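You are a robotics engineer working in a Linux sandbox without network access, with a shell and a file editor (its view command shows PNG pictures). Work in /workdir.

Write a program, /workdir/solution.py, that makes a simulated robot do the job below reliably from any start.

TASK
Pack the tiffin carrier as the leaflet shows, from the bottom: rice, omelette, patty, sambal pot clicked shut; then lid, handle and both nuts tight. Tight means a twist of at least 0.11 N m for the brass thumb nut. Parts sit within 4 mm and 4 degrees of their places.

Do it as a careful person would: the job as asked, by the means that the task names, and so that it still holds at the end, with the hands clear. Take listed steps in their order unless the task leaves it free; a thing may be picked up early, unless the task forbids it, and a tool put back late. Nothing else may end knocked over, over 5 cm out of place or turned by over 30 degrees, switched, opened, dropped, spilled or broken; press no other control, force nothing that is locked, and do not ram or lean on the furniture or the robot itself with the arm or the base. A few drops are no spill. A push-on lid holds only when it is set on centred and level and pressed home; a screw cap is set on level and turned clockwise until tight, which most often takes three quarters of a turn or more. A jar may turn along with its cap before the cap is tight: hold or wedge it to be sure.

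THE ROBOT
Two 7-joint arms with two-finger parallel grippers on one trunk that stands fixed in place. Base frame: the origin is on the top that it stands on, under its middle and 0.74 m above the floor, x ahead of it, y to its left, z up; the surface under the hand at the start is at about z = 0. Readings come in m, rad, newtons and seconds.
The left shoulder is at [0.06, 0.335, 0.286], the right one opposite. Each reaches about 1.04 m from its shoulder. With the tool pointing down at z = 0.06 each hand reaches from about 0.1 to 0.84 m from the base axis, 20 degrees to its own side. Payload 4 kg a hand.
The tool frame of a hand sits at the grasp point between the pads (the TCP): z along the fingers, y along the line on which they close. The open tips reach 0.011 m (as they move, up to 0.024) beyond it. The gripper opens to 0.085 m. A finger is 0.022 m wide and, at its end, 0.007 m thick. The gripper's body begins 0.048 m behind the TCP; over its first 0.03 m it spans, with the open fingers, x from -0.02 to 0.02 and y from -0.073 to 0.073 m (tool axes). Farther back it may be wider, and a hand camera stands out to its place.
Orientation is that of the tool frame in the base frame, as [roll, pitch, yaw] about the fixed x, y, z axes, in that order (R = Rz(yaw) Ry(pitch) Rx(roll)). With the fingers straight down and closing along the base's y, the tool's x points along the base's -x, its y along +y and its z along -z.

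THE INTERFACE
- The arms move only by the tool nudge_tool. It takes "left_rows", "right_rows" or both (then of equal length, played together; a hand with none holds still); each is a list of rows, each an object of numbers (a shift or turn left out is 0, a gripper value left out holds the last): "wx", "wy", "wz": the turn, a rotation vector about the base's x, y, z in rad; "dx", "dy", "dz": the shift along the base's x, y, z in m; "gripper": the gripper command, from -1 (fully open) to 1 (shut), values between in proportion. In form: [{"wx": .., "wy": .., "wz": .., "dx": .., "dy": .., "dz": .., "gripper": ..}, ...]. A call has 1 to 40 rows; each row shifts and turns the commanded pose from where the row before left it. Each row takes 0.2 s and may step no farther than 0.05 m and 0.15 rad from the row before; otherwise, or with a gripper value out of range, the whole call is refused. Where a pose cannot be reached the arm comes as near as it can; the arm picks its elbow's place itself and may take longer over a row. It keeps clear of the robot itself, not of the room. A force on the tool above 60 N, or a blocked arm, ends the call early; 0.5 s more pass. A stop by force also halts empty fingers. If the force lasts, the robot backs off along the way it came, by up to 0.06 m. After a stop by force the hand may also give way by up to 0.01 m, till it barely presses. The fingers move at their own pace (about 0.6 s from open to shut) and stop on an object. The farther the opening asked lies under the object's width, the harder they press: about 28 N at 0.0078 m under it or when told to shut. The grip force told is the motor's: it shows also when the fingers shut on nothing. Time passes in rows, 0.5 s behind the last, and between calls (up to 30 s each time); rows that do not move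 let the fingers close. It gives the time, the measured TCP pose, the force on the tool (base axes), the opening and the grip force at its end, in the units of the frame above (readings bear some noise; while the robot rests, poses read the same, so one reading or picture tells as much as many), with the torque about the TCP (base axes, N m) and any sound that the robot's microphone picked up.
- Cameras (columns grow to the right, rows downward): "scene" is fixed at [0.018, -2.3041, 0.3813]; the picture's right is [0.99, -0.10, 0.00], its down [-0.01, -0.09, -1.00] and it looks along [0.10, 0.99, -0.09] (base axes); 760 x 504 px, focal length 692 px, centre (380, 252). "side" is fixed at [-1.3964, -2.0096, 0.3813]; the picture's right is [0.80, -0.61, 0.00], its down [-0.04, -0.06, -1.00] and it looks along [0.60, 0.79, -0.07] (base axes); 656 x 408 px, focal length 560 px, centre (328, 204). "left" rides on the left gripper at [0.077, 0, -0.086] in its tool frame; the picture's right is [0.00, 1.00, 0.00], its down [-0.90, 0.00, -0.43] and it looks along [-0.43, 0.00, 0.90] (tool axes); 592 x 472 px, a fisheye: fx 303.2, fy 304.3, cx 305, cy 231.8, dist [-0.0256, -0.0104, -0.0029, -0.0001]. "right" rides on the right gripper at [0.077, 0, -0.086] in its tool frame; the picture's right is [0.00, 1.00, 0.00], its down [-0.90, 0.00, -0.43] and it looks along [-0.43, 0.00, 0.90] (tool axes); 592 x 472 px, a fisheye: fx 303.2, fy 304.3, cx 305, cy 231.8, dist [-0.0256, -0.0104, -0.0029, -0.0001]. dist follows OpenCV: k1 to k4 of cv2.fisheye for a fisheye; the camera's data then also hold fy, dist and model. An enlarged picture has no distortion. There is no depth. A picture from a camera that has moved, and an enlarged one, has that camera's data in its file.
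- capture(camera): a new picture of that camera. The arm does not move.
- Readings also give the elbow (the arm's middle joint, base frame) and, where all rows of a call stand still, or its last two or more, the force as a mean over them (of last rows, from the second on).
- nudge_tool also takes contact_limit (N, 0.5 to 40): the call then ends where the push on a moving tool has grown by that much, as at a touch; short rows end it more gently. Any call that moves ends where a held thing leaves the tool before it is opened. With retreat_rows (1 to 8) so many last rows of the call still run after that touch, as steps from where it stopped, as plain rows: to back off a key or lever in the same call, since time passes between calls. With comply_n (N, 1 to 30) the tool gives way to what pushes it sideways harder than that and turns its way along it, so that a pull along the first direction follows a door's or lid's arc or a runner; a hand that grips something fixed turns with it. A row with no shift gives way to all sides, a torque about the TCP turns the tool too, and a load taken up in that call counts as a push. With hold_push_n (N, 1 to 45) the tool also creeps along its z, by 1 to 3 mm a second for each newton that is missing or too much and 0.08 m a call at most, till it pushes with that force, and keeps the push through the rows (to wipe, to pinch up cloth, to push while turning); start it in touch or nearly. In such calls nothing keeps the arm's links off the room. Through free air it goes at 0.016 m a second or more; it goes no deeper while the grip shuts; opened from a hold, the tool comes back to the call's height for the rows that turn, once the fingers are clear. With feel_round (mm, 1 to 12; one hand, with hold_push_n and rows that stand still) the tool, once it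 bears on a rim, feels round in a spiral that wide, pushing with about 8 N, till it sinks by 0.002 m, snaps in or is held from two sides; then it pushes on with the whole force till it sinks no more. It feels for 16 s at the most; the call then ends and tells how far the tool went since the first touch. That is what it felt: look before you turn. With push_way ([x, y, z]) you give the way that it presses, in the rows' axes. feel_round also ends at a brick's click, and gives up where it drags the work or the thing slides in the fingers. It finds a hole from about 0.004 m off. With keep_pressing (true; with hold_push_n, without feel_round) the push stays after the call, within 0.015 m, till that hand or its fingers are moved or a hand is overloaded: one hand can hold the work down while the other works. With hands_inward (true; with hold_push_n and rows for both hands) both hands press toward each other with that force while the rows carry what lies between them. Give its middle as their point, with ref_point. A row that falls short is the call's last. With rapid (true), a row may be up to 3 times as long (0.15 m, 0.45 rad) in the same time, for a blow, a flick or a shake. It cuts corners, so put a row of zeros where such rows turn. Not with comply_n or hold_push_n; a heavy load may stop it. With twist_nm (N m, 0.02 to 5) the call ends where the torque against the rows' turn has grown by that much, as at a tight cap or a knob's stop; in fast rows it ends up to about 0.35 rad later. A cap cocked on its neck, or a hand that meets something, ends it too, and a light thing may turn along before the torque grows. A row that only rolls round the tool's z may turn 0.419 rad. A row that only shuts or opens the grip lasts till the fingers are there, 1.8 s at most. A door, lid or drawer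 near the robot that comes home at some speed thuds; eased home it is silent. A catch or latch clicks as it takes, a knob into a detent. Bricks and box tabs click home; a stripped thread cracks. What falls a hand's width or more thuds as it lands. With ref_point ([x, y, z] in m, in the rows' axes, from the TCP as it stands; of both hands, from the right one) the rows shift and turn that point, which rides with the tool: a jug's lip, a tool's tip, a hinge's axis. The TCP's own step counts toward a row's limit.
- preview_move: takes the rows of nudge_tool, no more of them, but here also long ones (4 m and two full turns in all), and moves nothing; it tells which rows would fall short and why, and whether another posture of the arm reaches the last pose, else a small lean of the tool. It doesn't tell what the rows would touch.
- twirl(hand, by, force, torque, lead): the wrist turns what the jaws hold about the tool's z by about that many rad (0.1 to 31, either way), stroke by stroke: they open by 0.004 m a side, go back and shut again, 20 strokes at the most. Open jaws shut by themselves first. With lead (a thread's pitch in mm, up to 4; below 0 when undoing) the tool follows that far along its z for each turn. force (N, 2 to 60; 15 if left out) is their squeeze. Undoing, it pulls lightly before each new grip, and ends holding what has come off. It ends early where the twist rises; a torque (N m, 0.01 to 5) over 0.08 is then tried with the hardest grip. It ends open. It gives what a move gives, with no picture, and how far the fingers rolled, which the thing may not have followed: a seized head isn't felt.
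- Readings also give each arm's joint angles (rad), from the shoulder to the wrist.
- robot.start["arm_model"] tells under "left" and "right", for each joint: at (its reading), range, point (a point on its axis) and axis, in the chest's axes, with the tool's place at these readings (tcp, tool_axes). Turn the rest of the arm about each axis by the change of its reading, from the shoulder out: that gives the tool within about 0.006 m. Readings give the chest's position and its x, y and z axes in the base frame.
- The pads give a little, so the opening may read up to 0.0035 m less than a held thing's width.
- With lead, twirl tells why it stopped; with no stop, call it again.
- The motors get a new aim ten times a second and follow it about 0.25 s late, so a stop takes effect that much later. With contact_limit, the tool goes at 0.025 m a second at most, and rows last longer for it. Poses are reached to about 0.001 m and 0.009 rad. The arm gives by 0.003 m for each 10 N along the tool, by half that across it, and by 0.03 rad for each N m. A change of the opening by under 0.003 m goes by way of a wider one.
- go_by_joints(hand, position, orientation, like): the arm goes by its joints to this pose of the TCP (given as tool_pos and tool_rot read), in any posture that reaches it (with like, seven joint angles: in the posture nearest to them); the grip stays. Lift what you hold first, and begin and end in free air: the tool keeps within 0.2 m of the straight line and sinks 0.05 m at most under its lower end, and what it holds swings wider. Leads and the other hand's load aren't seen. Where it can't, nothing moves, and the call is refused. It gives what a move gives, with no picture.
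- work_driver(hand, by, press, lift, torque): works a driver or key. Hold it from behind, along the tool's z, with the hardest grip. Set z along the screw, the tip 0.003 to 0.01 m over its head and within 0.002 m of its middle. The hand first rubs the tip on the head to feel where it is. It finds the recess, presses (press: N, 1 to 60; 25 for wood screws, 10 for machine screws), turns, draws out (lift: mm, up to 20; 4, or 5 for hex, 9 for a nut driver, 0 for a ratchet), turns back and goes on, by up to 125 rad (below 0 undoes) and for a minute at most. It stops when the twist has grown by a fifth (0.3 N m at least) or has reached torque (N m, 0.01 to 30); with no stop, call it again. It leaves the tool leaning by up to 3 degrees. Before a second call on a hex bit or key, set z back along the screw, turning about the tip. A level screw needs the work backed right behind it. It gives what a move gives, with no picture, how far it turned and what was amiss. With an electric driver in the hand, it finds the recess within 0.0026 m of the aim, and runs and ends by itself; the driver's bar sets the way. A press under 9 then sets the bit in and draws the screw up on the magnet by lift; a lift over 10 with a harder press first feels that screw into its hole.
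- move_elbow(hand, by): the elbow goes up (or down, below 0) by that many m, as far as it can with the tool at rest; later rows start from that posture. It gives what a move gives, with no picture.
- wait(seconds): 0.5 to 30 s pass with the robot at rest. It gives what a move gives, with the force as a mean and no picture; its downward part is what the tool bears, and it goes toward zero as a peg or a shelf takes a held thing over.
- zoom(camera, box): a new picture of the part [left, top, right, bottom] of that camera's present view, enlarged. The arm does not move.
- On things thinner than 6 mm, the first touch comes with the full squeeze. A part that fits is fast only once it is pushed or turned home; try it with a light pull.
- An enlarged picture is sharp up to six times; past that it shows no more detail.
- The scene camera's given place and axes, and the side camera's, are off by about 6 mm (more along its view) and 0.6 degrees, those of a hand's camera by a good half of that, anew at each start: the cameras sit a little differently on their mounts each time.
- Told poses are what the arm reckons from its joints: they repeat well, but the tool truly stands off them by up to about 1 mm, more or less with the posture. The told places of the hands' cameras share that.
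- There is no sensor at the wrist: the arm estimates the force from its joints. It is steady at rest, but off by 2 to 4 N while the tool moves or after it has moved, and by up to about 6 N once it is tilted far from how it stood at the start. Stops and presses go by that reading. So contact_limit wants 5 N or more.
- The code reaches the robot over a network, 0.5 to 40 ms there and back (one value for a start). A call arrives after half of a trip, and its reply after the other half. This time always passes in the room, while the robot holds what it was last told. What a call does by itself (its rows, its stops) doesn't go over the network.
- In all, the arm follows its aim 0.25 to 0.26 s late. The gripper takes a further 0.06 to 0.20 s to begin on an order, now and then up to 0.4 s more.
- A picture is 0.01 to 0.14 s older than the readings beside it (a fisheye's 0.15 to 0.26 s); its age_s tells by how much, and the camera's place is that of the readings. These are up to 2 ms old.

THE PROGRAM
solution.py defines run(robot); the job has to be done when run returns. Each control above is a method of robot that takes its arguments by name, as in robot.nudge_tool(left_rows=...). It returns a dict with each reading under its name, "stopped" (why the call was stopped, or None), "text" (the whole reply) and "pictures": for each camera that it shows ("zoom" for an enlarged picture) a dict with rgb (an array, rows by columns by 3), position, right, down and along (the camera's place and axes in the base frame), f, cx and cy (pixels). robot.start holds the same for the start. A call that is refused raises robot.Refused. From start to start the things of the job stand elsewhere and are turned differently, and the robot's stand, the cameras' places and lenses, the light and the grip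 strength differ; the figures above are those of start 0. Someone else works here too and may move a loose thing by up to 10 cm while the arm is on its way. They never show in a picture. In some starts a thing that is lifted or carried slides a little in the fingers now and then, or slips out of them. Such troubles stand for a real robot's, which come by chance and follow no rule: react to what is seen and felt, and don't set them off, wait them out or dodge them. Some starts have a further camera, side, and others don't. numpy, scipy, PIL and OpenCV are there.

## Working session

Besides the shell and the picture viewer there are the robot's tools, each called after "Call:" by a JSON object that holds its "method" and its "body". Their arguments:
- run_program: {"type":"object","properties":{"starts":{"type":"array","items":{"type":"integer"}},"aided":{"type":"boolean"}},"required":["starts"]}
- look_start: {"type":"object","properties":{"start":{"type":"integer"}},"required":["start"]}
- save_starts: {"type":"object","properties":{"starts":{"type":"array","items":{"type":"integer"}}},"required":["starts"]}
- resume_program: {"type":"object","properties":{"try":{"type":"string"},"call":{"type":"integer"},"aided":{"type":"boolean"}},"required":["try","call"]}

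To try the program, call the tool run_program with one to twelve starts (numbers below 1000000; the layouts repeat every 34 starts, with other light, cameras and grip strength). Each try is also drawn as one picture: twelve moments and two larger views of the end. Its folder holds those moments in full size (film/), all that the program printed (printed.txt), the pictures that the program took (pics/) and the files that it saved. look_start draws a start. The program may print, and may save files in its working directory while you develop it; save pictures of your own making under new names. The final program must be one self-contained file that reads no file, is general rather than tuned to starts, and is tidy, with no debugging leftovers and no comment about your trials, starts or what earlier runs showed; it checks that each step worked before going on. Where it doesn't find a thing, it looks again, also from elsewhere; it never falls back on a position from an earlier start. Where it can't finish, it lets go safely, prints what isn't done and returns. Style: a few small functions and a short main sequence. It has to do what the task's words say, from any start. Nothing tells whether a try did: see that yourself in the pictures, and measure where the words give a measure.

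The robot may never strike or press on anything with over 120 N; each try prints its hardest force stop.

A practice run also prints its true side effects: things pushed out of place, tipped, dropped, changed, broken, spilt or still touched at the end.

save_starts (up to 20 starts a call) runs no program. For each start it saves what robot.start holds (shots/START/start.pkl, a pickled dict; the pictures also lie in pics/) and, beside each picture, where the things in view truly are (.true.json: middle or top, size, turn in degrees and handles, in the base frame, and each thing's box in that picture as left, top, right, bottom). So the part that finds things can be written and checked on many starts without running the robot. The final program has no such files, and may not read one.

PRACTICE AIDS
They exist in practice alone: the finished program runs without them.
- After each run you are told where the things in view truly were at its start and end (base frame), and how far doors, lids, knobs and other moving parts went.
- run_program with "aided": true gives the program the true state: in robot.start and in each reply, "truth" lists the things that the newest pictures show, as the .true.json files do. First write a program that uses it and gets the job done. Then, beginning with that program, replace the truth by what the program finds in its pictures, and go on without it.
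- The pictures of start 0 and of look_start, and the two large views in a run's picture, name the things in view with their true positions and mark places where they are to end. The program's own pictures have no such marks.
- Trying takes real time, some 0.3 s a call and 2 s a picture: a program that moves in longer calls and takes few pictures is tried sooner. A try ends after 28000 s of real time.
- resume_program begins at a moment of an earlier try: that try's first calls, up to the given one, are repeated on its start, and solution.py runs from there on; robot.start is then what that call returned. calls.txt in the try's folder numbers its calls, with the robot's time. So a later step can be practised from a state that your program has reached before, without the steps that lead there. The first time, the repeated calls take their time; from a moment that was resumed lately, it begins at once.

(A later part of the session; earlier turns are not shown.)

View /workdir/dev/plan1.png

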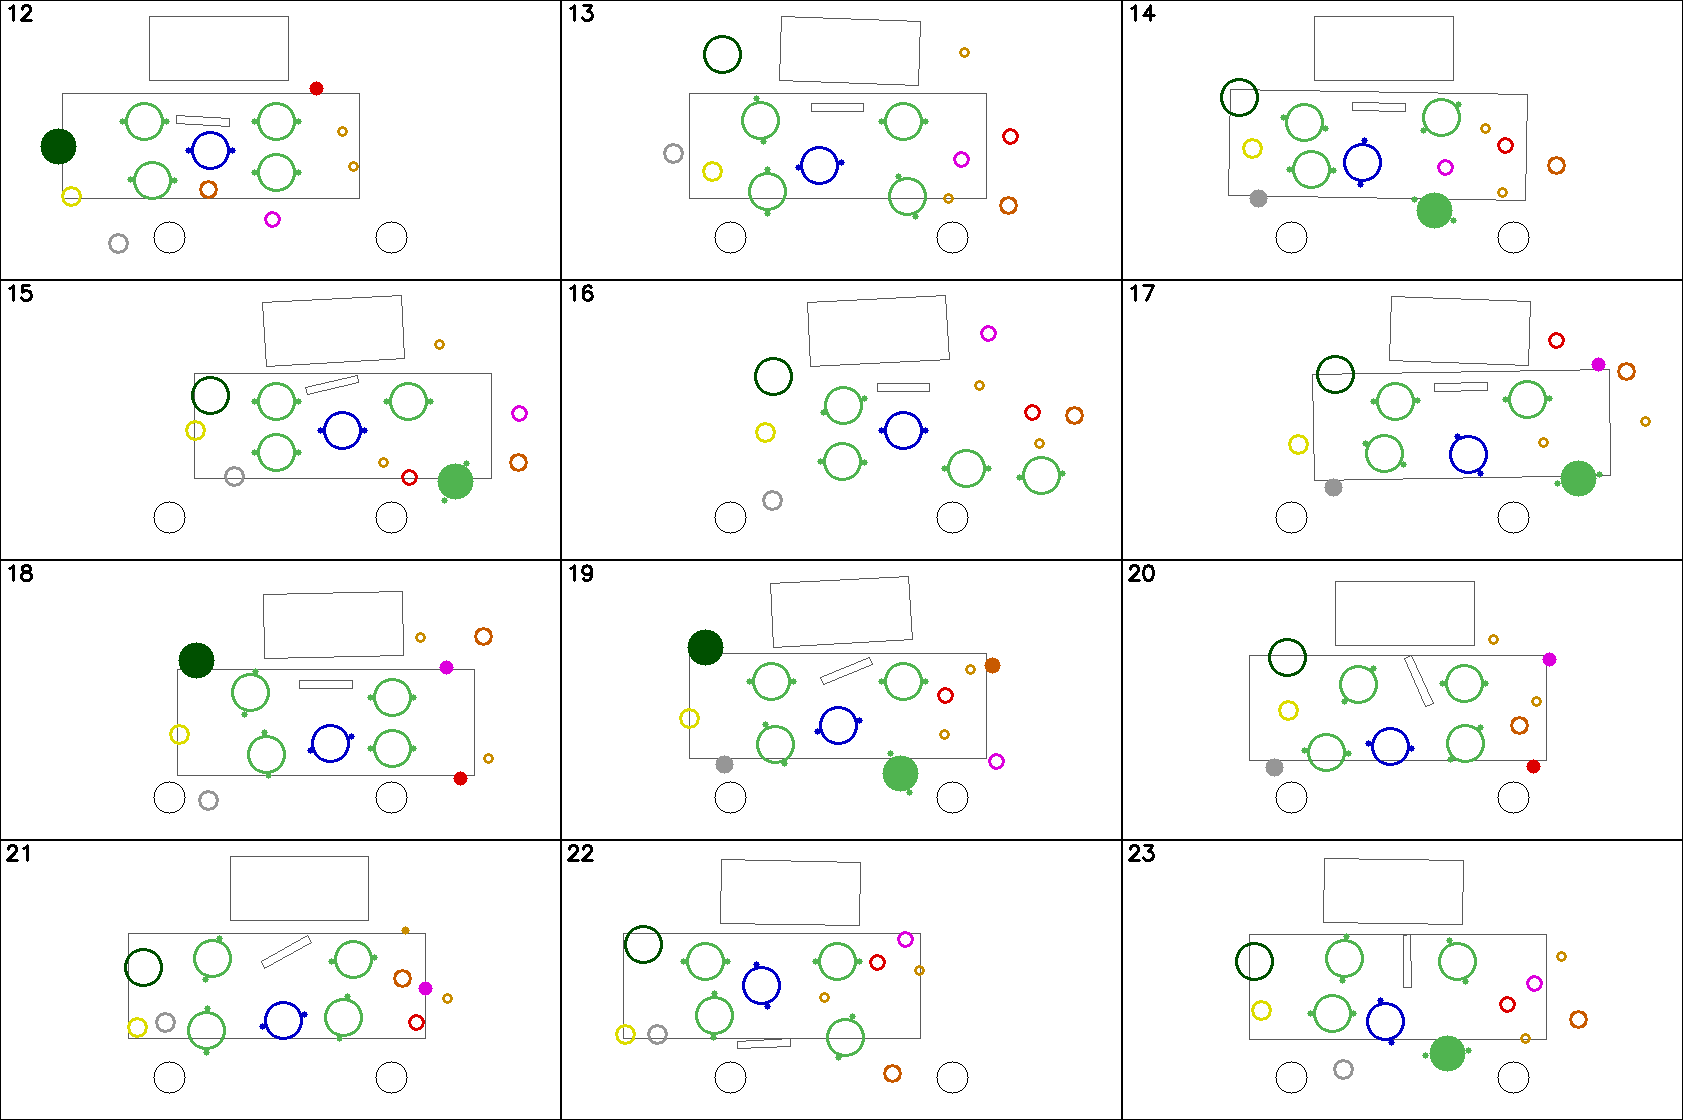

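View /workdir/dev/plan2.png

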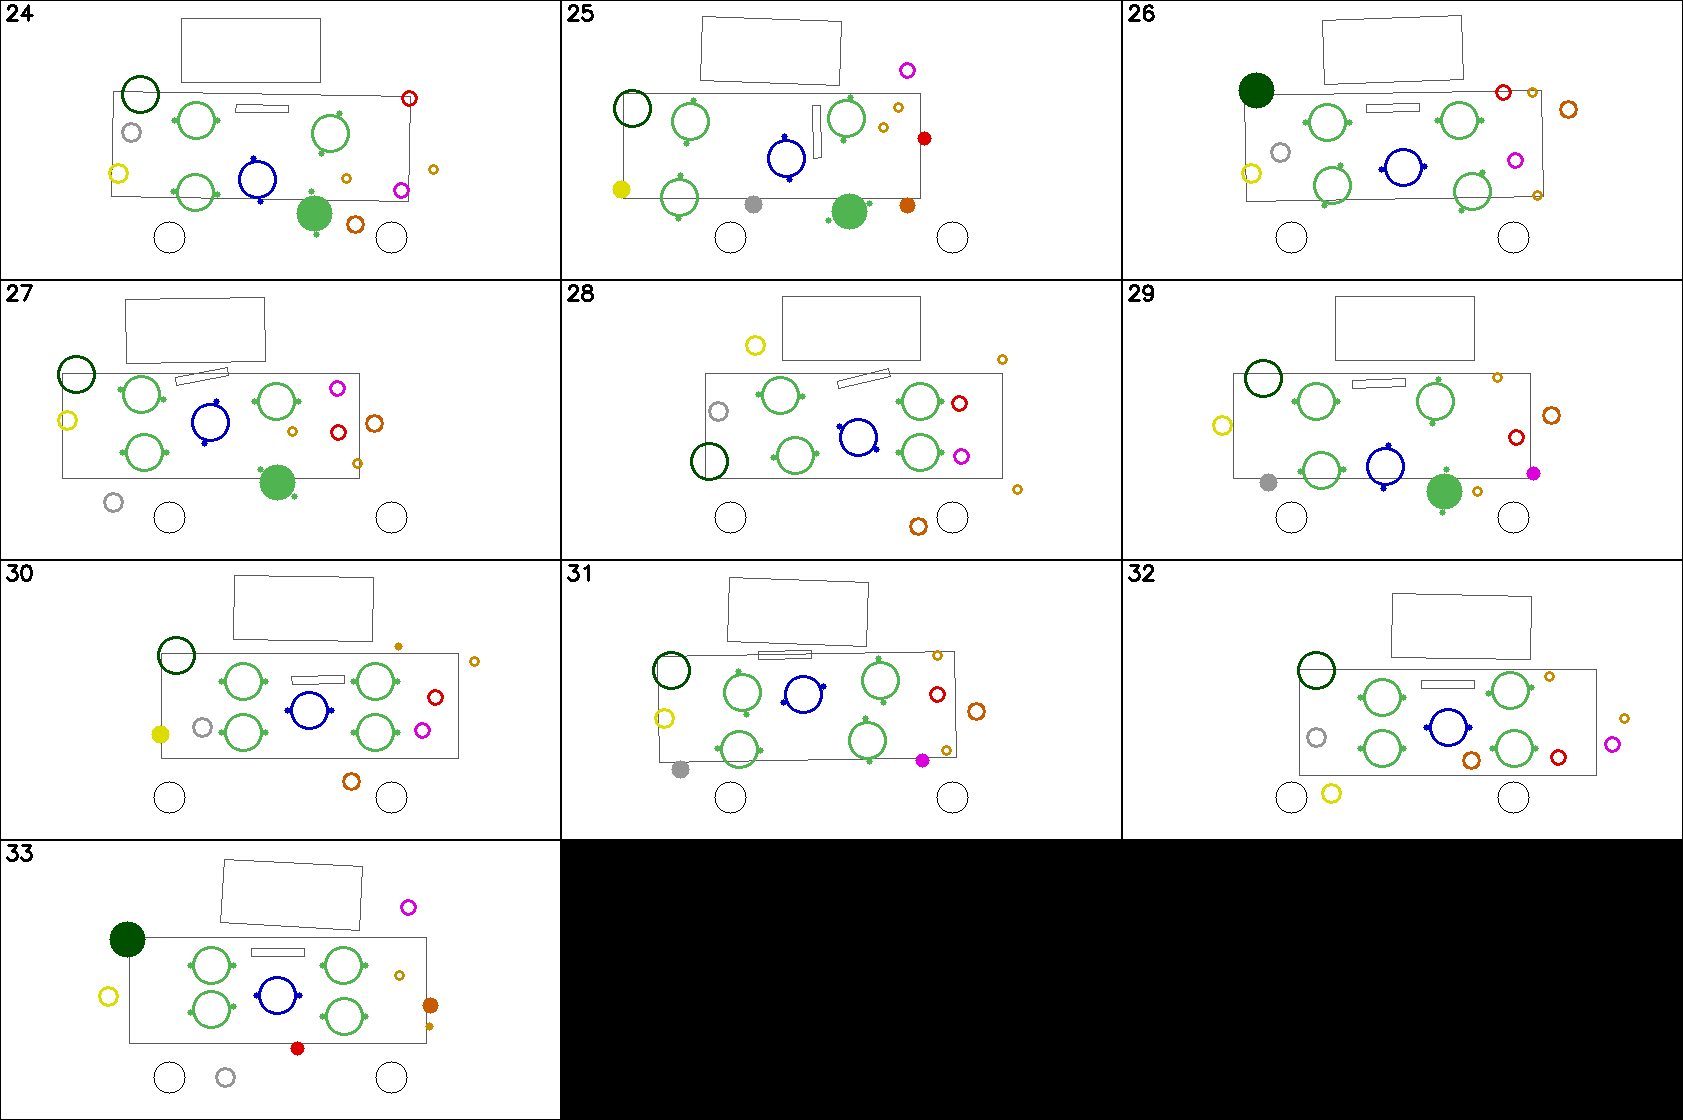

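```bash
cd /workdir; python3 - <<'E'
import pickle,numpy as np,cv2
for k in range(3):
    ims=[]
    for s in range(k*6,k*6+6):
        st=pickle.load(open(f'shots/{s}/start.pkl','rb'))
        im=np.hstack([st['pictures'][c]['rgb'][::-1,::-1] for c in('left','right')])[...,::-1].copy()
        im=cv2.resize(im,None,fx=.8,fy=.8,interpolation=cv2.INTER_AREA)
        cv2.putText(im,str(s),(5,25),0,.8,(0,255,255),2)
        ims.append(im)
    cv2.imwrite(f'dev/m{k}.png',np.vstack([np.hstack(ims[i*2:i*2+2]) for i in range(3)]))
E
```

```text
(no output)
```

View /workdir/dev/m0.png

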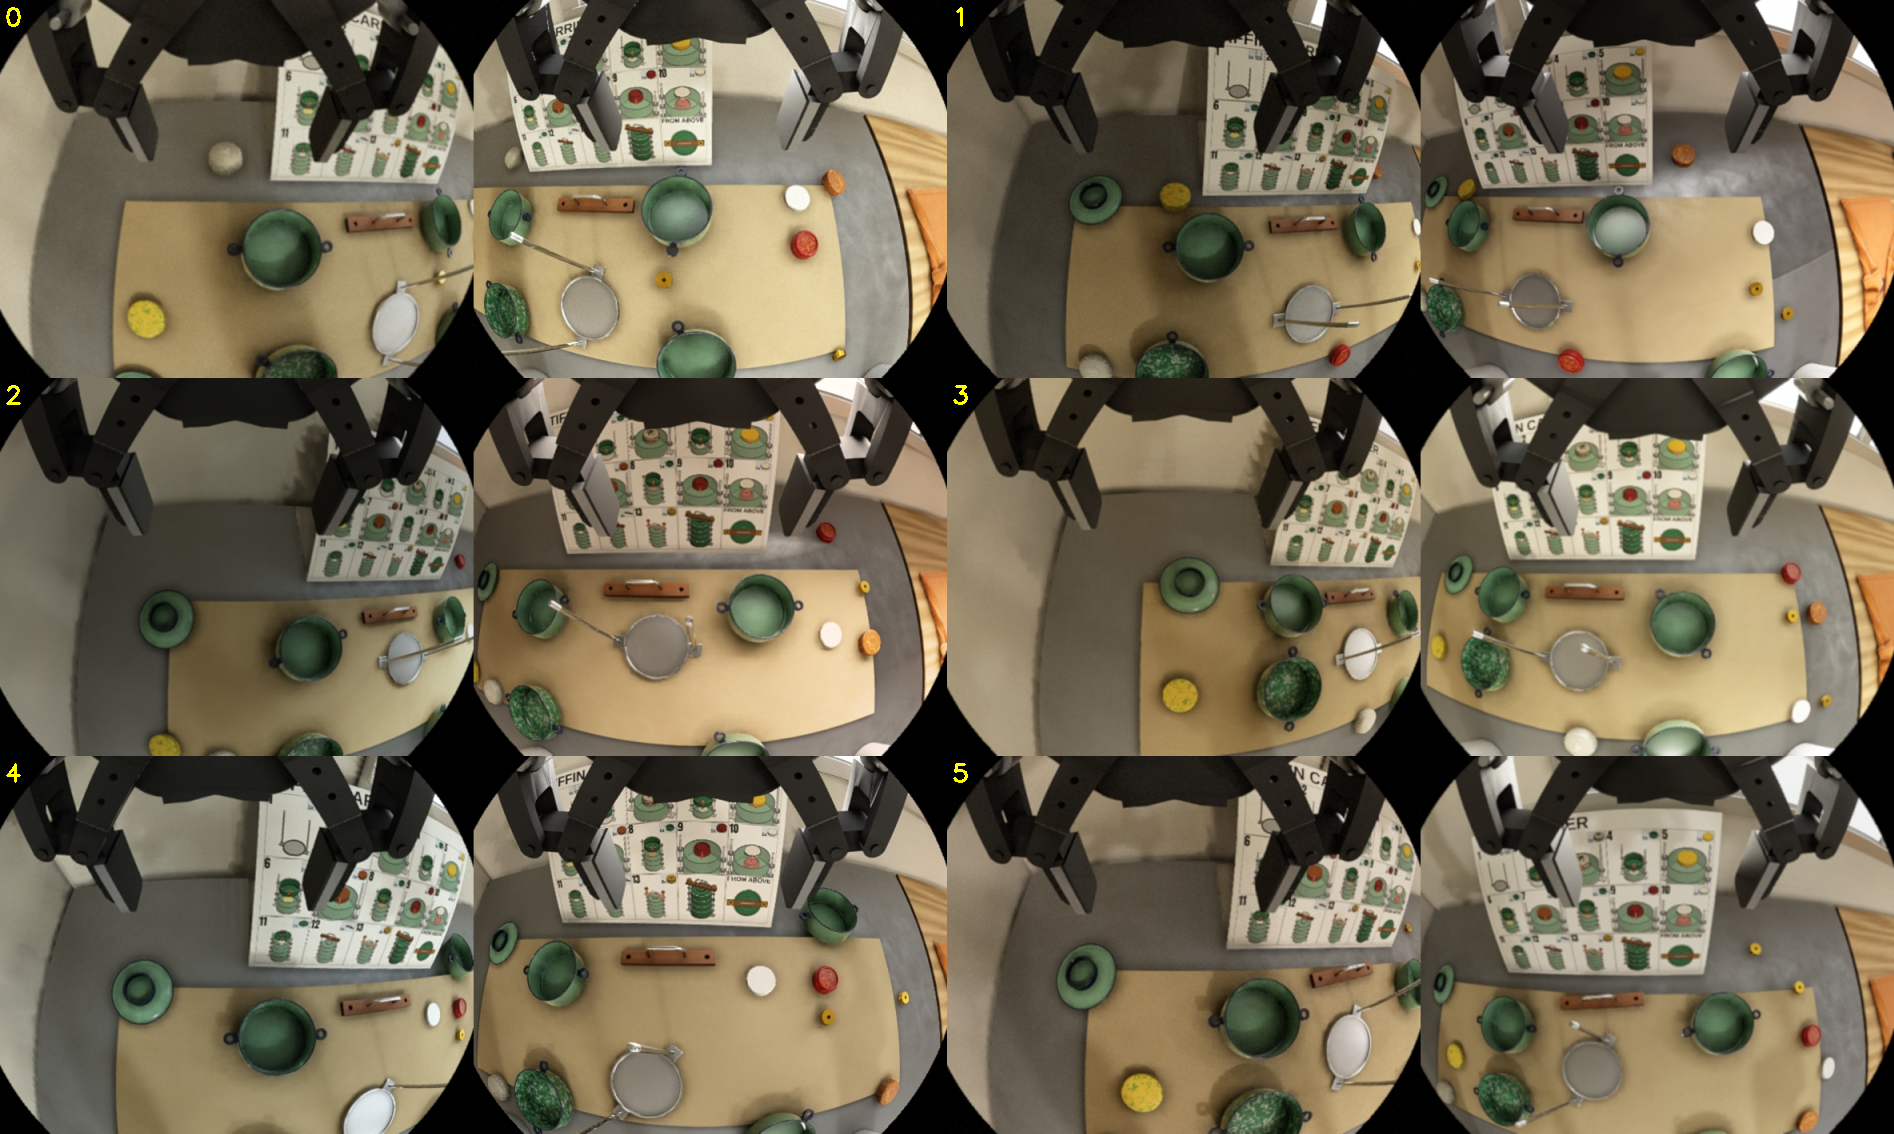

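View /workdir/dev/m2.png

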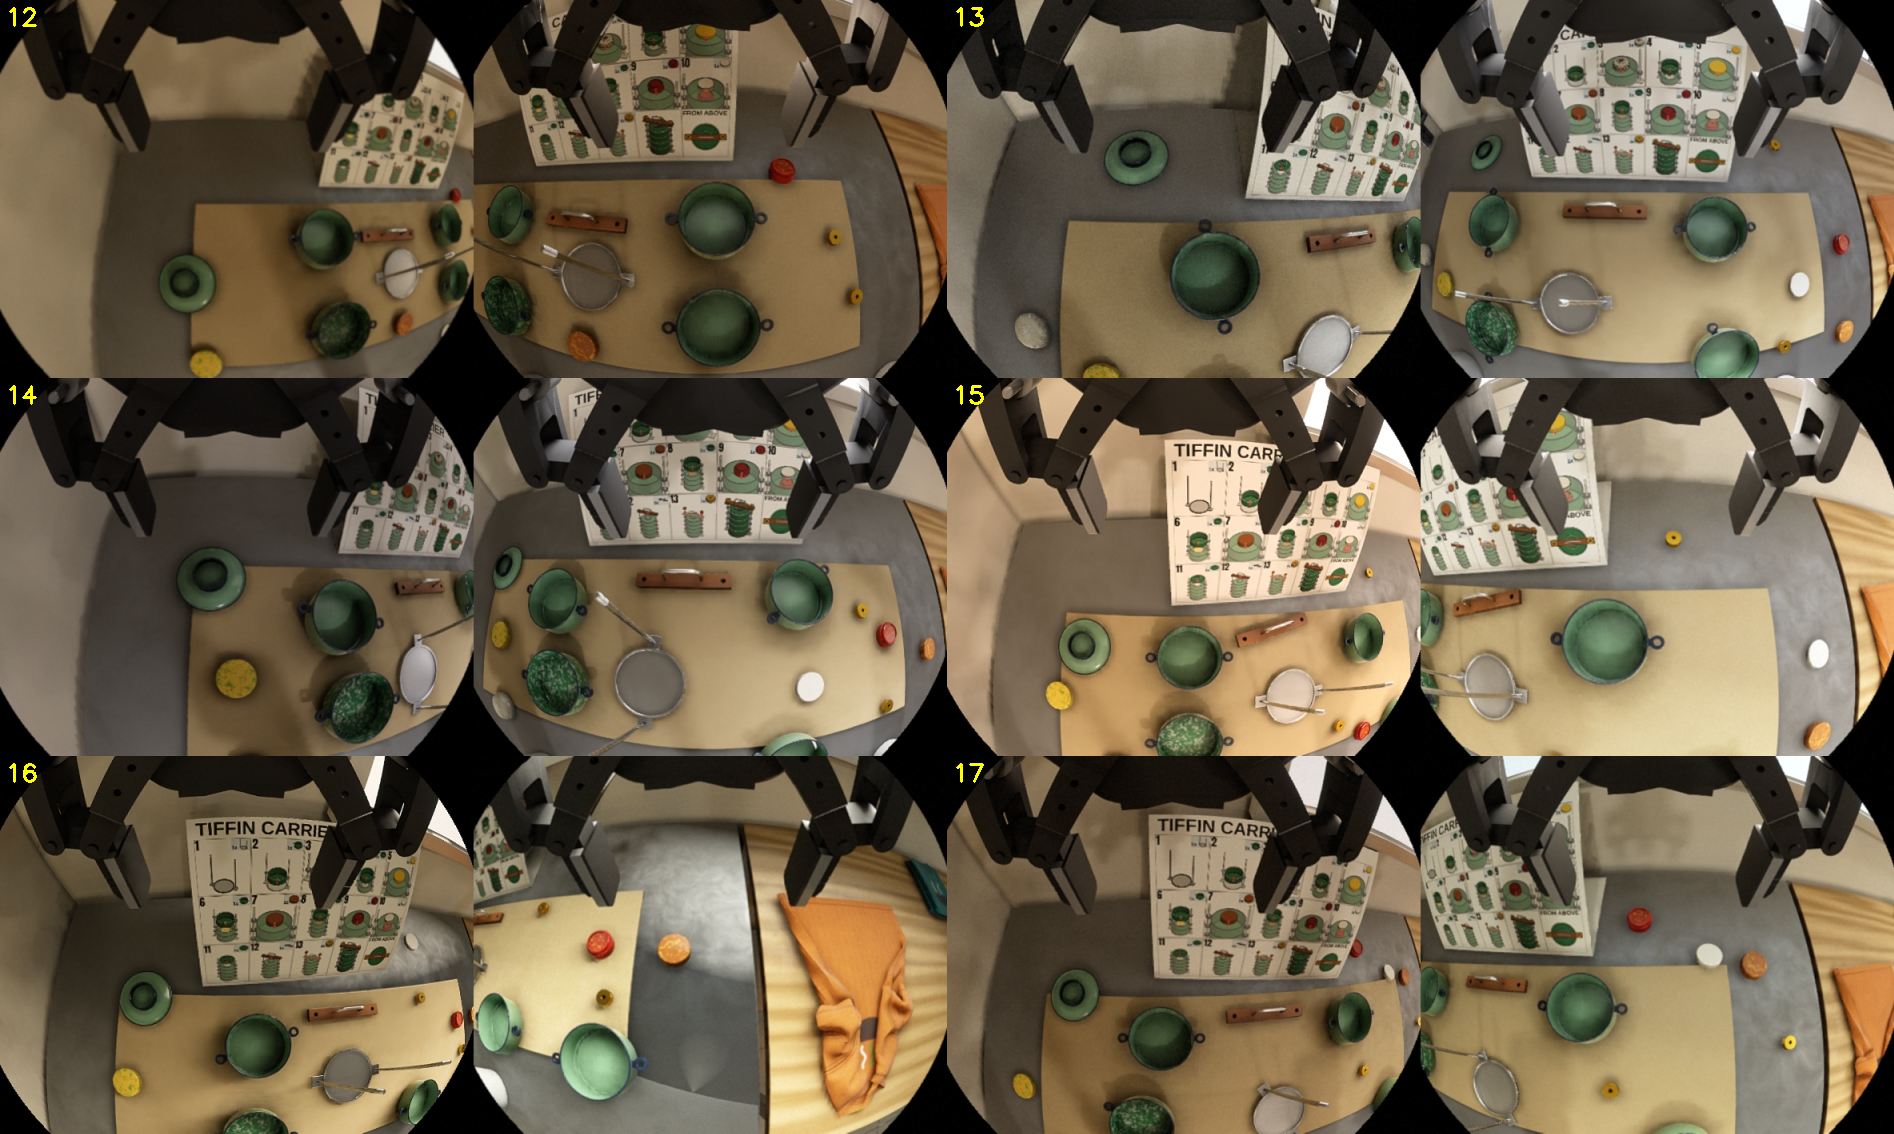

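```bash
cd /workdir; cat > dev/base.py <<'E'
import numpy as np, cv2, json, pickle
from scipy.spatial.transform import Rotation as Rot
def down(yaw=0.0, pitch=0.0):
    return (Rot.from_euler('z',yaw)*Rot.from_euler('y',pitch)).as_matrix() @ np.diag([-1.,1,-1])
class Bot:
    def __init__(s,robot):
        s.r=robot; s.last=robot.start; s.truth={}
        s.cmd={h:s.pose(h) for h in('left','right')}
    def pose(s,h):
        return np.array(s.last[h+'_tool_pos']),Rot.from_euler('xyz',s.last[h+'_tool_rot']).as_matrix()
    def call(s,name,**k):
        r=getattr(s.r,name)(**k)
        if 'left_tool_pos' in r: s.last=r
        return r
    def go(s,h,p=None,R=None,grip=None,step=0.04,turn=0.14,settle=0,**k):
        p0,R0=s.pose(h)
        p=p0 if p is None else np.array(p,float); R=R0 if R is None else R
        w=Rot.from_matrix(R@R0.T).as_rotvec(); d=p-p0
        n=max(1,int(np.ceil(max(np.linalg.norm(d)/step,np.linalg.norm(w)/turn))))
        row=dict(zip(('dx','dy','dz','wx','wy','wz'),map(float,np.r_[d,w]/n)))
        if grip is not None: row['gripper']=grip
        rows=[row]*n+[{'dx':0.}]*settle
        while rows:
            r=s.call('nudge_tool',**{h+'_rows':rows[:40]},**k); rows=rows[40:]
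            if r['stopped']: break
        return r
    def show(s,h,tag=''):
        r=s.last
        print(tag,'t',r['t'],'pos',r[h+'_tool_pos'],'rot',r[h+'_tool_rot'],'F',r[h+'_wrist_force'],'T',r[h+'_torque'],'w',r[h+'_width'],'g',r[h+'_grip_force'],'stop',r['stopped'])
def project(pic,P):
    d=np.asarray(P,float)-pic['position']
    x,y,z=d@pic['right'],d@pic['down'],d@pic['along']
    if 'dist' in pic:
        r=np.hypot(x,y)+1e-12; t=np.arctan2(r,z); k=pic['dist']
        td=t*(1+k[0]*t**2+k[1]*t**4+k[2]*t**6+k[3]*t**8)
        return np.stack([pic['cx']+pic['f']*td*x/r,pic['cy']+pic['fy']*td*y/r],-1)
    return np.stack([pic['cx']+pic['f']*x/z,pic['cy']+pic.get('fy',pic['f'])*y/z],-1)
E
cat > dev/ex1.py <<'E'
def run(robot):
    b=Bot(robot)
    r=b.go('left',[0.35,0.62,0.33],down())
    print(r['text']); print(list(r), list(r['pictures']))
    r=b.go('right',[0.40,0.206,0.36],down(0,-0.1))
    print(r['text'])
    r=robot.capture(camera='right'); print(r['text']); print(list(r))
    pic=r['pictures']['right']
    def zoom(h,P,half):
        pic=robot.capture(camera=h)['pictures'][h]
        u,v=project(pic,P)
        r=robot.zoom(camera=h,box=[int(u-half),int(v-half),int(u+half),int(v+half)])
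        z=r['pictures']['zoom']; print({k:(v if k!='rgb' else v.shape) for k,v in z.items()})
        return r
    b.go('right',[0.40,0.206,0.36],down(0,-0.7))
    r=zoom('right',[0.635,0.206,0.133],150); print(r['text'])
    for y in (0.33,0.206,0.08):
        for x,z in((0.58,0.06),(0.67,0.19)):
            zoom('right',[x,y,z],60)
    b.go('right',[0.36,0.1,0.30],down(0,0.2))
    zoom('right',[0.269,0.201,0.01],70)
    zoom('right',[0.453,0.212,0.03],70)
    zoom('right',[0.269+0.066,0.201-0.014,0.22],40)
    b.go('right',[0.36,-0.1,0.30],down(0,0))
    b.go('right',[0.36,-0.1,0.12],down(0,0))
    zoom('right',[0.379,-0.159,0.02],50)
    zoom('right',[0.467,-0.159,0.014],50)
    zoom('right',[0.328,0.071,0.016],30)
    zoom('right',[0.436,0.052,0.031],90)
    b.go('left',[0.25,0.52,0.15],down(0,0.2))
    zoom('left',[0.164,0.613,0.018],90)
    zoom('left',[0.218,0.391,0.031],90)
    zoom('left',[0.309,0.601,0.017],50)
E
cat dev/base.py dev/ex1.py > solution.py
```

```text
(no output)
```

Call:
{"method": "run_program", "body": {"starts": [0], "aided": true}}

```text
start 0: the program ran to its end; ended at 14 s after 42 calls; force stops 0; side effects: none; picture: runs/003_start0/film.png
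truly, at the start (base frame, m): tiffin frame middle [0.269, 0.201, 0.119], turned -12.0 degrees; enamel tin middle [0.218, 0.391, 0.031], turned -130.0 degrees; enamel tin middle [0.413, 0.412, 0.031], turned -90.0 degrees; enamel tin middle [0.197, 0.021, 0.031], turned -157.0 degrees; enamel tin middle [0.436, 0.052, 0.031], turned 176.0 degrees; rice mound middle [0.576, 0.492, 0.016], turned -128.0 degrees; spring onion omelette middle [0.309, 0.601, 0.017], turned 137.0 degrees; potato patty middle [0.498, -0.247, 0.016], turned 80.0 degrees; sambal pot middle [0.379, -0.159, 0.02], turned 79.0 degrees; enamel lid middle [0.164, 0.613, 0.018], turned 166.0 degrees; carrying handle middle [0.453, 0.212, 0.032], turned -90.0 degrees; sambal pot lid middle [0.467, -0.159, 0.014], turned -34.0 degrees; brass thumb nut middle [0.328, 0.071, 0.016], turned 11.0 degrees; brass thumb nut middle [0.17, -0.222, 0.011], turned 154.0 degrees; beige prep board middle [0.338, 0.212, 0.004], turned -90.0 degrees; tiffin leaflet middle [0.635, 0.206, 0.133], turned -90.0 degrees
truly, at the end (base frame, m): tiffin frame middle [0.269, 0.201, 0.119], turned -12.0 degrees; enamel tin middle [0.218, 0.391, 0.031], turned -130.0 degrees; enamel tin middle [0.413, 0.412, 0.031], turned -90.0 degrees; enamel tin middle [0.197, 0.021, 0.031], turned -157.0 degrees; enamel tin middle [0.436, 0.052, 0.031], turned 176.0 degrees; rice mound middle [0.576, 0.492, 0.016], turned -128.0 degrees; spring onion omelette middle [0.309, 0.601, 0.017], turned 137.0 degrees; potato patty middle [0.498, -0.247, 0.016], turned 80.0 degrees; sambal pot middle [0.379, -0.159, 0.02], turned 79.0 degrees; enamel lid middle [0.164, 0.613, 0.018], turned 166.0 degrees; carrying handle middle [0.453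, 0.212, 0.032], turned -90.0 degrees; sambal pot lid middle [0.467, -0.159, 0.014], turned -34.0 degrees; brass thumb nut middle [0.328, 0.071, 0.016], turned 11.0 degrees; brass thumb nut middle [0.17, -0.222, 0.011], turned 154.0 degrees; white prep board middle [0.293, -0.117, -0.116], turned -90.0 degrees; beige prep board middle [0.338, 0.212, 0.004], turned -90.0 degrees
2.000e-04, -9.681e-01]), 'f': 975.8, 'cx': -14.8, 'cy': 684.7, 'age_s': 0.204, 'rgb': (592, 592, 3)}
{'position': array([0.3004, 0.1002, 0.3975]), 'right': array([-0.003,  1.   , -0.001]), 'down': array([0.9681, 0.0032, 0.2506]), 'along': array([ 2.506e-01, -2.000e-04, -9.681e-01]), 'f': 1079.9, 'cx': -46.5, 'cy': 121.4, 'age_s': 0.207, 'rgb': (592, 592, 3)}
{'position': array([0.3004, 0.1002, 0.3975]), 'right': array([-2.9e-03,  1.0e+00, -9.0e-04]), 'down': array([0.9681, 0.003 , 0.2505]), 'along': array([ 2.505e-01, -2.000e-04, -9.681e-01]), 'f': 1718.7, 'cx': -559.2, 'cy': 407.1, 'age_s': 0.2, 'rgb': (592, 592, 3)}
{'position': array([ 0.2822, -0.0991,  0.2057]), 'right': array([ 0.0014,  1.    , -0.0016]), 'down': array([ 9.005e-01, -7.000e-04,  4.349e-01]), 'along': array([ 0.4349, -0.002 , -0.9005]), 'f': 1596.5, 'cx': 771.6, 'cy': 242.3, 'age_s': 0.179, 'rgb': (592, 592, 3)}
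{'position': array([ 0.2823, -0.0992,  0.2057]), 'right': array([ 0.0016,  1.    , -0.0018]), 'down': array([ 9.003e-01, -8.000e-04,  4.354e-01]), 'along': array([ 0.4354, -0.0023, -0.9003]), 'f': 1459.3, 'cx': 670.4, 'cy': -214.1, 'age_s': 0.205, 'rgb': (592, 592, 3)}
{'position': array([ 0.2823, -0.0992,  0.2057]), 'right': array([ 0.0015,  1.    , -0.0017]), 'down': array([ 9.003e-01, -7.000e-04,  4.354e-01]), 'along': array([ 0.4354, -0.0022, -0.9003]), 'f': 1387.5, 'cx': -987.0, 'cy': 622.5, 'age_s': 0.198, 'rgb': (592, 592, 3)}
{'position': array([ 0.2822, -0.0992,  0.2057]), 'right': array([ 0.0014,  1.    , -0.0017]), 'down': array([ 9.002e-01, -6.000e-04,  4.355e-01]), 'along': array([ 0.4355, -0.0022, -0.9002]), 'f': 460.3, 'cx': -133.2, 'cy': 96.7, 'age_s': 0.201, 'rgb': (592, 592, 3)}
{'position': array([0.1918, 0.52  , 0.2497]), 'right': array([-1.7e-03,  1.0e+00,  3.0e-04]), 'down': array([0.9702, 0.0016, 0.2424]), 'along': array([ 2.424e-01,  6.000e-04, -9.702e-01]), 'f': 609.8, 'cx': -52.8, 'cy': 614.4, 'age_s': 0.229, 'rgb': (592, 592, 3)}
{'position': array([0.1918, 0.5201, 0.2498]), 'right': array([-1.7e-03,  1.0e+00,  3.0e-04]), 'down': array([0.9702, 0.0016, 0.2425]), 'along': array([ 2.425e-01,  6.000e-04, -9.702e-01]), 'f': 577.9, 'cx': 728.4, 'cy': 403.8, 'age_s': 0.222, 'rgb': (592, 592, 3)}
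{'position': array([0.1918, 0.5201, 0.2498]), 'right': array([-1.7e-03,  1.0e+00,  3.0e-04]), 'down': array([0.9701, 0.0016, 0.2426]), 'along': array([ 2.426e-01,  7.000e-04, -9.701e-01]), 'f': 1474.0, 'cx': -201.0, 'cy': -64.1, 'age_s': 0.215, 'rgb': (592, 592, 3)}
```

```bash
cd /workdir; ls runs/003_start0 runs/003_start0/pics; head -c 3500 runs/003_start0/printed.txt; cat runs/003_start0/calls.txt | head -8
```

```text
runs/003_start0:
calls.txt
film
film.png
pics
printed.txt
solution.py

runs/003_start0/pics:
000_left.json
000_left.png
000_right.json
000_right.png
000_scene.json
000_scene.png
000_side.json
000_side.png
003_right.json
003_right.png
006_right.json
006_right.png
007_zoom.json
007_zoom.png
008_right.json
008_right.png
009_zoom.json
009_zoom.png
010_right.json
010_right.png
011_zoom.json
011_zoom.png
012_right.json
012_right.png
013_zoom.json
013_zoom.png
014_right.json
014_right.png
015_zoom.json
015_zoom.png
016_right.json
016_right.png
017_zoom.json
017_zoom.png
018_right.json
018_right.png
019_zoom.json
019_zoom.png
021_right.json
021_right.png
022_zoom.json
022_zoom.png
023_right.json
023_right.png
024_zoom.json
024_zoom.png
025_right.json
025_right.png
026_zoom.json
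026_zoom.png
030_right.json
030_right.png
031_zoom.json
031_zoom.png
032_right.json
032_right.png
033_zoom.json
033_zoom.png
034_right.json
034_right.png
035_zoom.json
035_zoom.png
036_right.json
036_right.png
037_zoom.json
037_zoom.png
039_left.json
039_left.png
040_zoom.json
040_zoom.png
041_left.json
041_left.png
042_zoom.json
042_zoom.png
043_left.json
043_left.png
044_zoom.json
044_zoom.png
t: 1.6
left_tool_pos: [0.3496, 0.62, 0.3301]
left_tool_rot: [-3.139, 0.003, -3.14]
left_wrist_force: [-0.7, -0.5, 0.4]
left_torque: [0.11, -0.09, 0.11]
left_width: 0.0852
left_grip_force: 0.1
left_joint angles: [-0.267, 0.269, 0.7, 1.525, -0.178, 1.412, -2.166]
left_elbow: [0.1701, 0.367, 0.6899]
right_tool_pos: [0.3762, 0.013, 0.3071]
right_tool_rot: [3.14, 0.002, -3.142]
right_wrist_force: [0.5, -0.1, 0.3]
right_torque: [-0.02, 0.06, 0.01]
right_width: 0.0852
right_grip_force: 0.1
right_joint angles: [0.829, 0.382, 0.009, 1.379, -0.003, 1.379, 2.321]
right_elbow: [0.1699, -0.218, 0.6761]
left joints allow a turn about the tool's z of: [5.411, -1.745]
chest position: [0.0001, -0.0001, 0.2859]
chest axes: [[1.0, 0.0, 0.0], [0.0, 1.0, 0.0], [0.0, 0.0, 1.0]]
['stopped', 'text', 't', 'left_tool_pos', 'left_tool_rot', 'left_wrist_force', 'left_torque', 'left_width', 'left_grip_force', 'left_joint angles', 'left_elbow', 'right_tool_pos', 'right_tool_rot', 'right_wrist_force', 'right_torque', 'right_width', 'right_grip_force', 'right_joint angles', 'right_elbow', "left joints allow a turn about the tool's z of", 'chest position', 'chest axes', 'truth', 'pictures'] []
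t: 3.5
left_tool_pos: [0.3496, 0.6198, 0.3299]
left_tool_rot: [-3.141, 0.002, -3.14]
left_wrist_force: [-0.1, -1.2, -0.7]
left_torque: [0.2, 0.02, 0.03]
left_width: 0.0852
left_grip_force: 0.0
left_joint angles: [-0.264, 0.267, 0.7, 1.527, -0.175, 1.41, -2.169]
left_elbow: [0.169, 0.367, 0.6909]
right_tool_pos: [0.3997, 0.2061, 0.3604]
right_tool_rot: [-3.141, 0.096, 3.142]
right_wrist_force: [1.0, -0.3, 0.0]
right_torque: [-0.12, 0.01, -0.08]
right_width: 0.0852
right_grip_force: 0.1
right_joint angles: [1.045, 0.899, 0.005, 0.278, 0.084, 1.916, 2.129]
right_elbow: [0.23, -0.0479, 0.5479]
right joints allow a turn about the tool's z of: [5.236, -0.873]
chest position: [0.0001, -0.0001, 0.2859]
chest axes: [[1.0, 0.0, 0.0], [0.0, 1.0, 0.0], [0.0, 0.0, 1.0]]
taken
['stopped', 'text', 'taken', 'truth', 'pictures']
{'position': array([0.2864, 0.2059, 0.3761]), 'right': array([-2.7e-03,  1.0e+00,  8.0e-04]), 'down': array([4.112e-01, 3.000e-04, 9.115e-01]), 'along': array([ 0.9115,  0.0028, -0.4112]), 'f': 430.4, 'cx': 298.4, 'cy': 424.0, 'age_s': 0.195, 'rgb': (592, 592, 3)}
1.42 times; it has an f, cx and cy of its own
{'position': array([0.2861, 0.2061, 0.3753]), 'right': array([-0.0029,  1.    , -0.001 ]), 'down': array([0.4112, 0.002 , 0.9116]), 'along': array([ 0.9116,  0.0022, -0.4112]), 'f': 1066.0, 'cx': -75.4, 'cy': 793.8, 'age_s': 0.188, 'rgb': (592, 592, 3)}
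{'position': array([0.2861, 0.2061, 0.3752]), 'right': array([-0.0027,  1.    , -0.0013]), 'down': array([0.4106, 0.0022, 0.9119]), 'along': array([ 0.9119,  0.0019, -0.4106]), 'f': 1313.3, 'cx': -108.7, 'cy': 334.2, 'age_s': 0.181, 'rgb': (592, 592, 3)}
{'position': array([0.2862, 0.2061, 0.3753]), 'right': array([-0.0026,  1.    , -0.0012]), 'down': array([0.4103, 0.0021, 0.912 ]), 'along': array([ 0.912 ,  0.0019, -0.4103]), 'f': 1195.9, 'cx': 300.6, 'cy': 834.4, 'age_s': 0.208, 'rgb': (592, 592, 3)}
{'position': array([0.2862, 0.2062, 0.3753]), 'right': array([-0.0025,  1.    , -0.0011]), 'down': array([0.4101, 0.002 , 0.9121]), 'along': array([ 0.9121,  0.0018, -0.4101]), 'f': 1446.6, 'cx': 301.0, 'cy': 340.1, 'age_s': 0.191, 'rgb': (592, 592, 3)}
{'position': array([0.2862, 0.2062, 0.3753]), 'right': array([-2.2e-03,  1.0e+00, -9.0e-04]), 'down': array([0.4101, 0.0016, 0.9121]), 'along': array([ 0.9121,  0.0016,1 1.6 s nudge_tool
2 3.5 s nudge_tool
3 3.5 s capture
4 5.1 s nudge_tool
5 5.1 s capture
6 5.1 s zoom
7 5.2 s capture
8 5.2 s zoom
```

```bash
cd /workdir; cat > dev/mont.py <<'E'
import sys,cv2,numpy as np,glob,os
# mont.py out cols scale rot files...
out,cols,sc,rot=sys.argv[1],int(sys.argv[2]),float(sys.argv[3]),int(sys.argv[4])
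ims=[]
for f in sys.argv[5:]:
    im=cv2.imread(f)
    if rot: im=im[::-1,::-1].copy()
    im=cv2.resize(im,None,fx=sc,fy=sc,interpolation=cv2.INTER_AREA if sc<1 else cv2.INTER_CUBIC)
    cv2.putText(im,os.path.basename(f)[:-4],(4,14),0,.45,(0,255,255),1)
    ims.append(im)
H=max(i.shape[0] for i in ims);W=max(i.shape[1] for i in ims)
rows=-(-len(ims)//cols); M=np.zeros((rows*H,cols*W,3),np.uint8)
for k,im in enumerate(ims): M[k//cols*H:k//cols*H+im.shape[0],k%cols*W:k%cols*W+im.shape[1]]=im
cv2.imwrite(out,M)
E
P=runs/003_start0/pics; python3 dev/mont.py dev/a.png 3 1 1 $P/011_zoom.png $P/015_zoom.png $P/019_zoom.png $P/009_zoom.png $P/013_zoom.png $P/017_zoom.png;  python3 dev/mont.py dev/b.png 4 0.8 1 $P/0{22,24,26,31,33,35,37,40,42,44,07}_zoom.png
```

```text
(no output)
```

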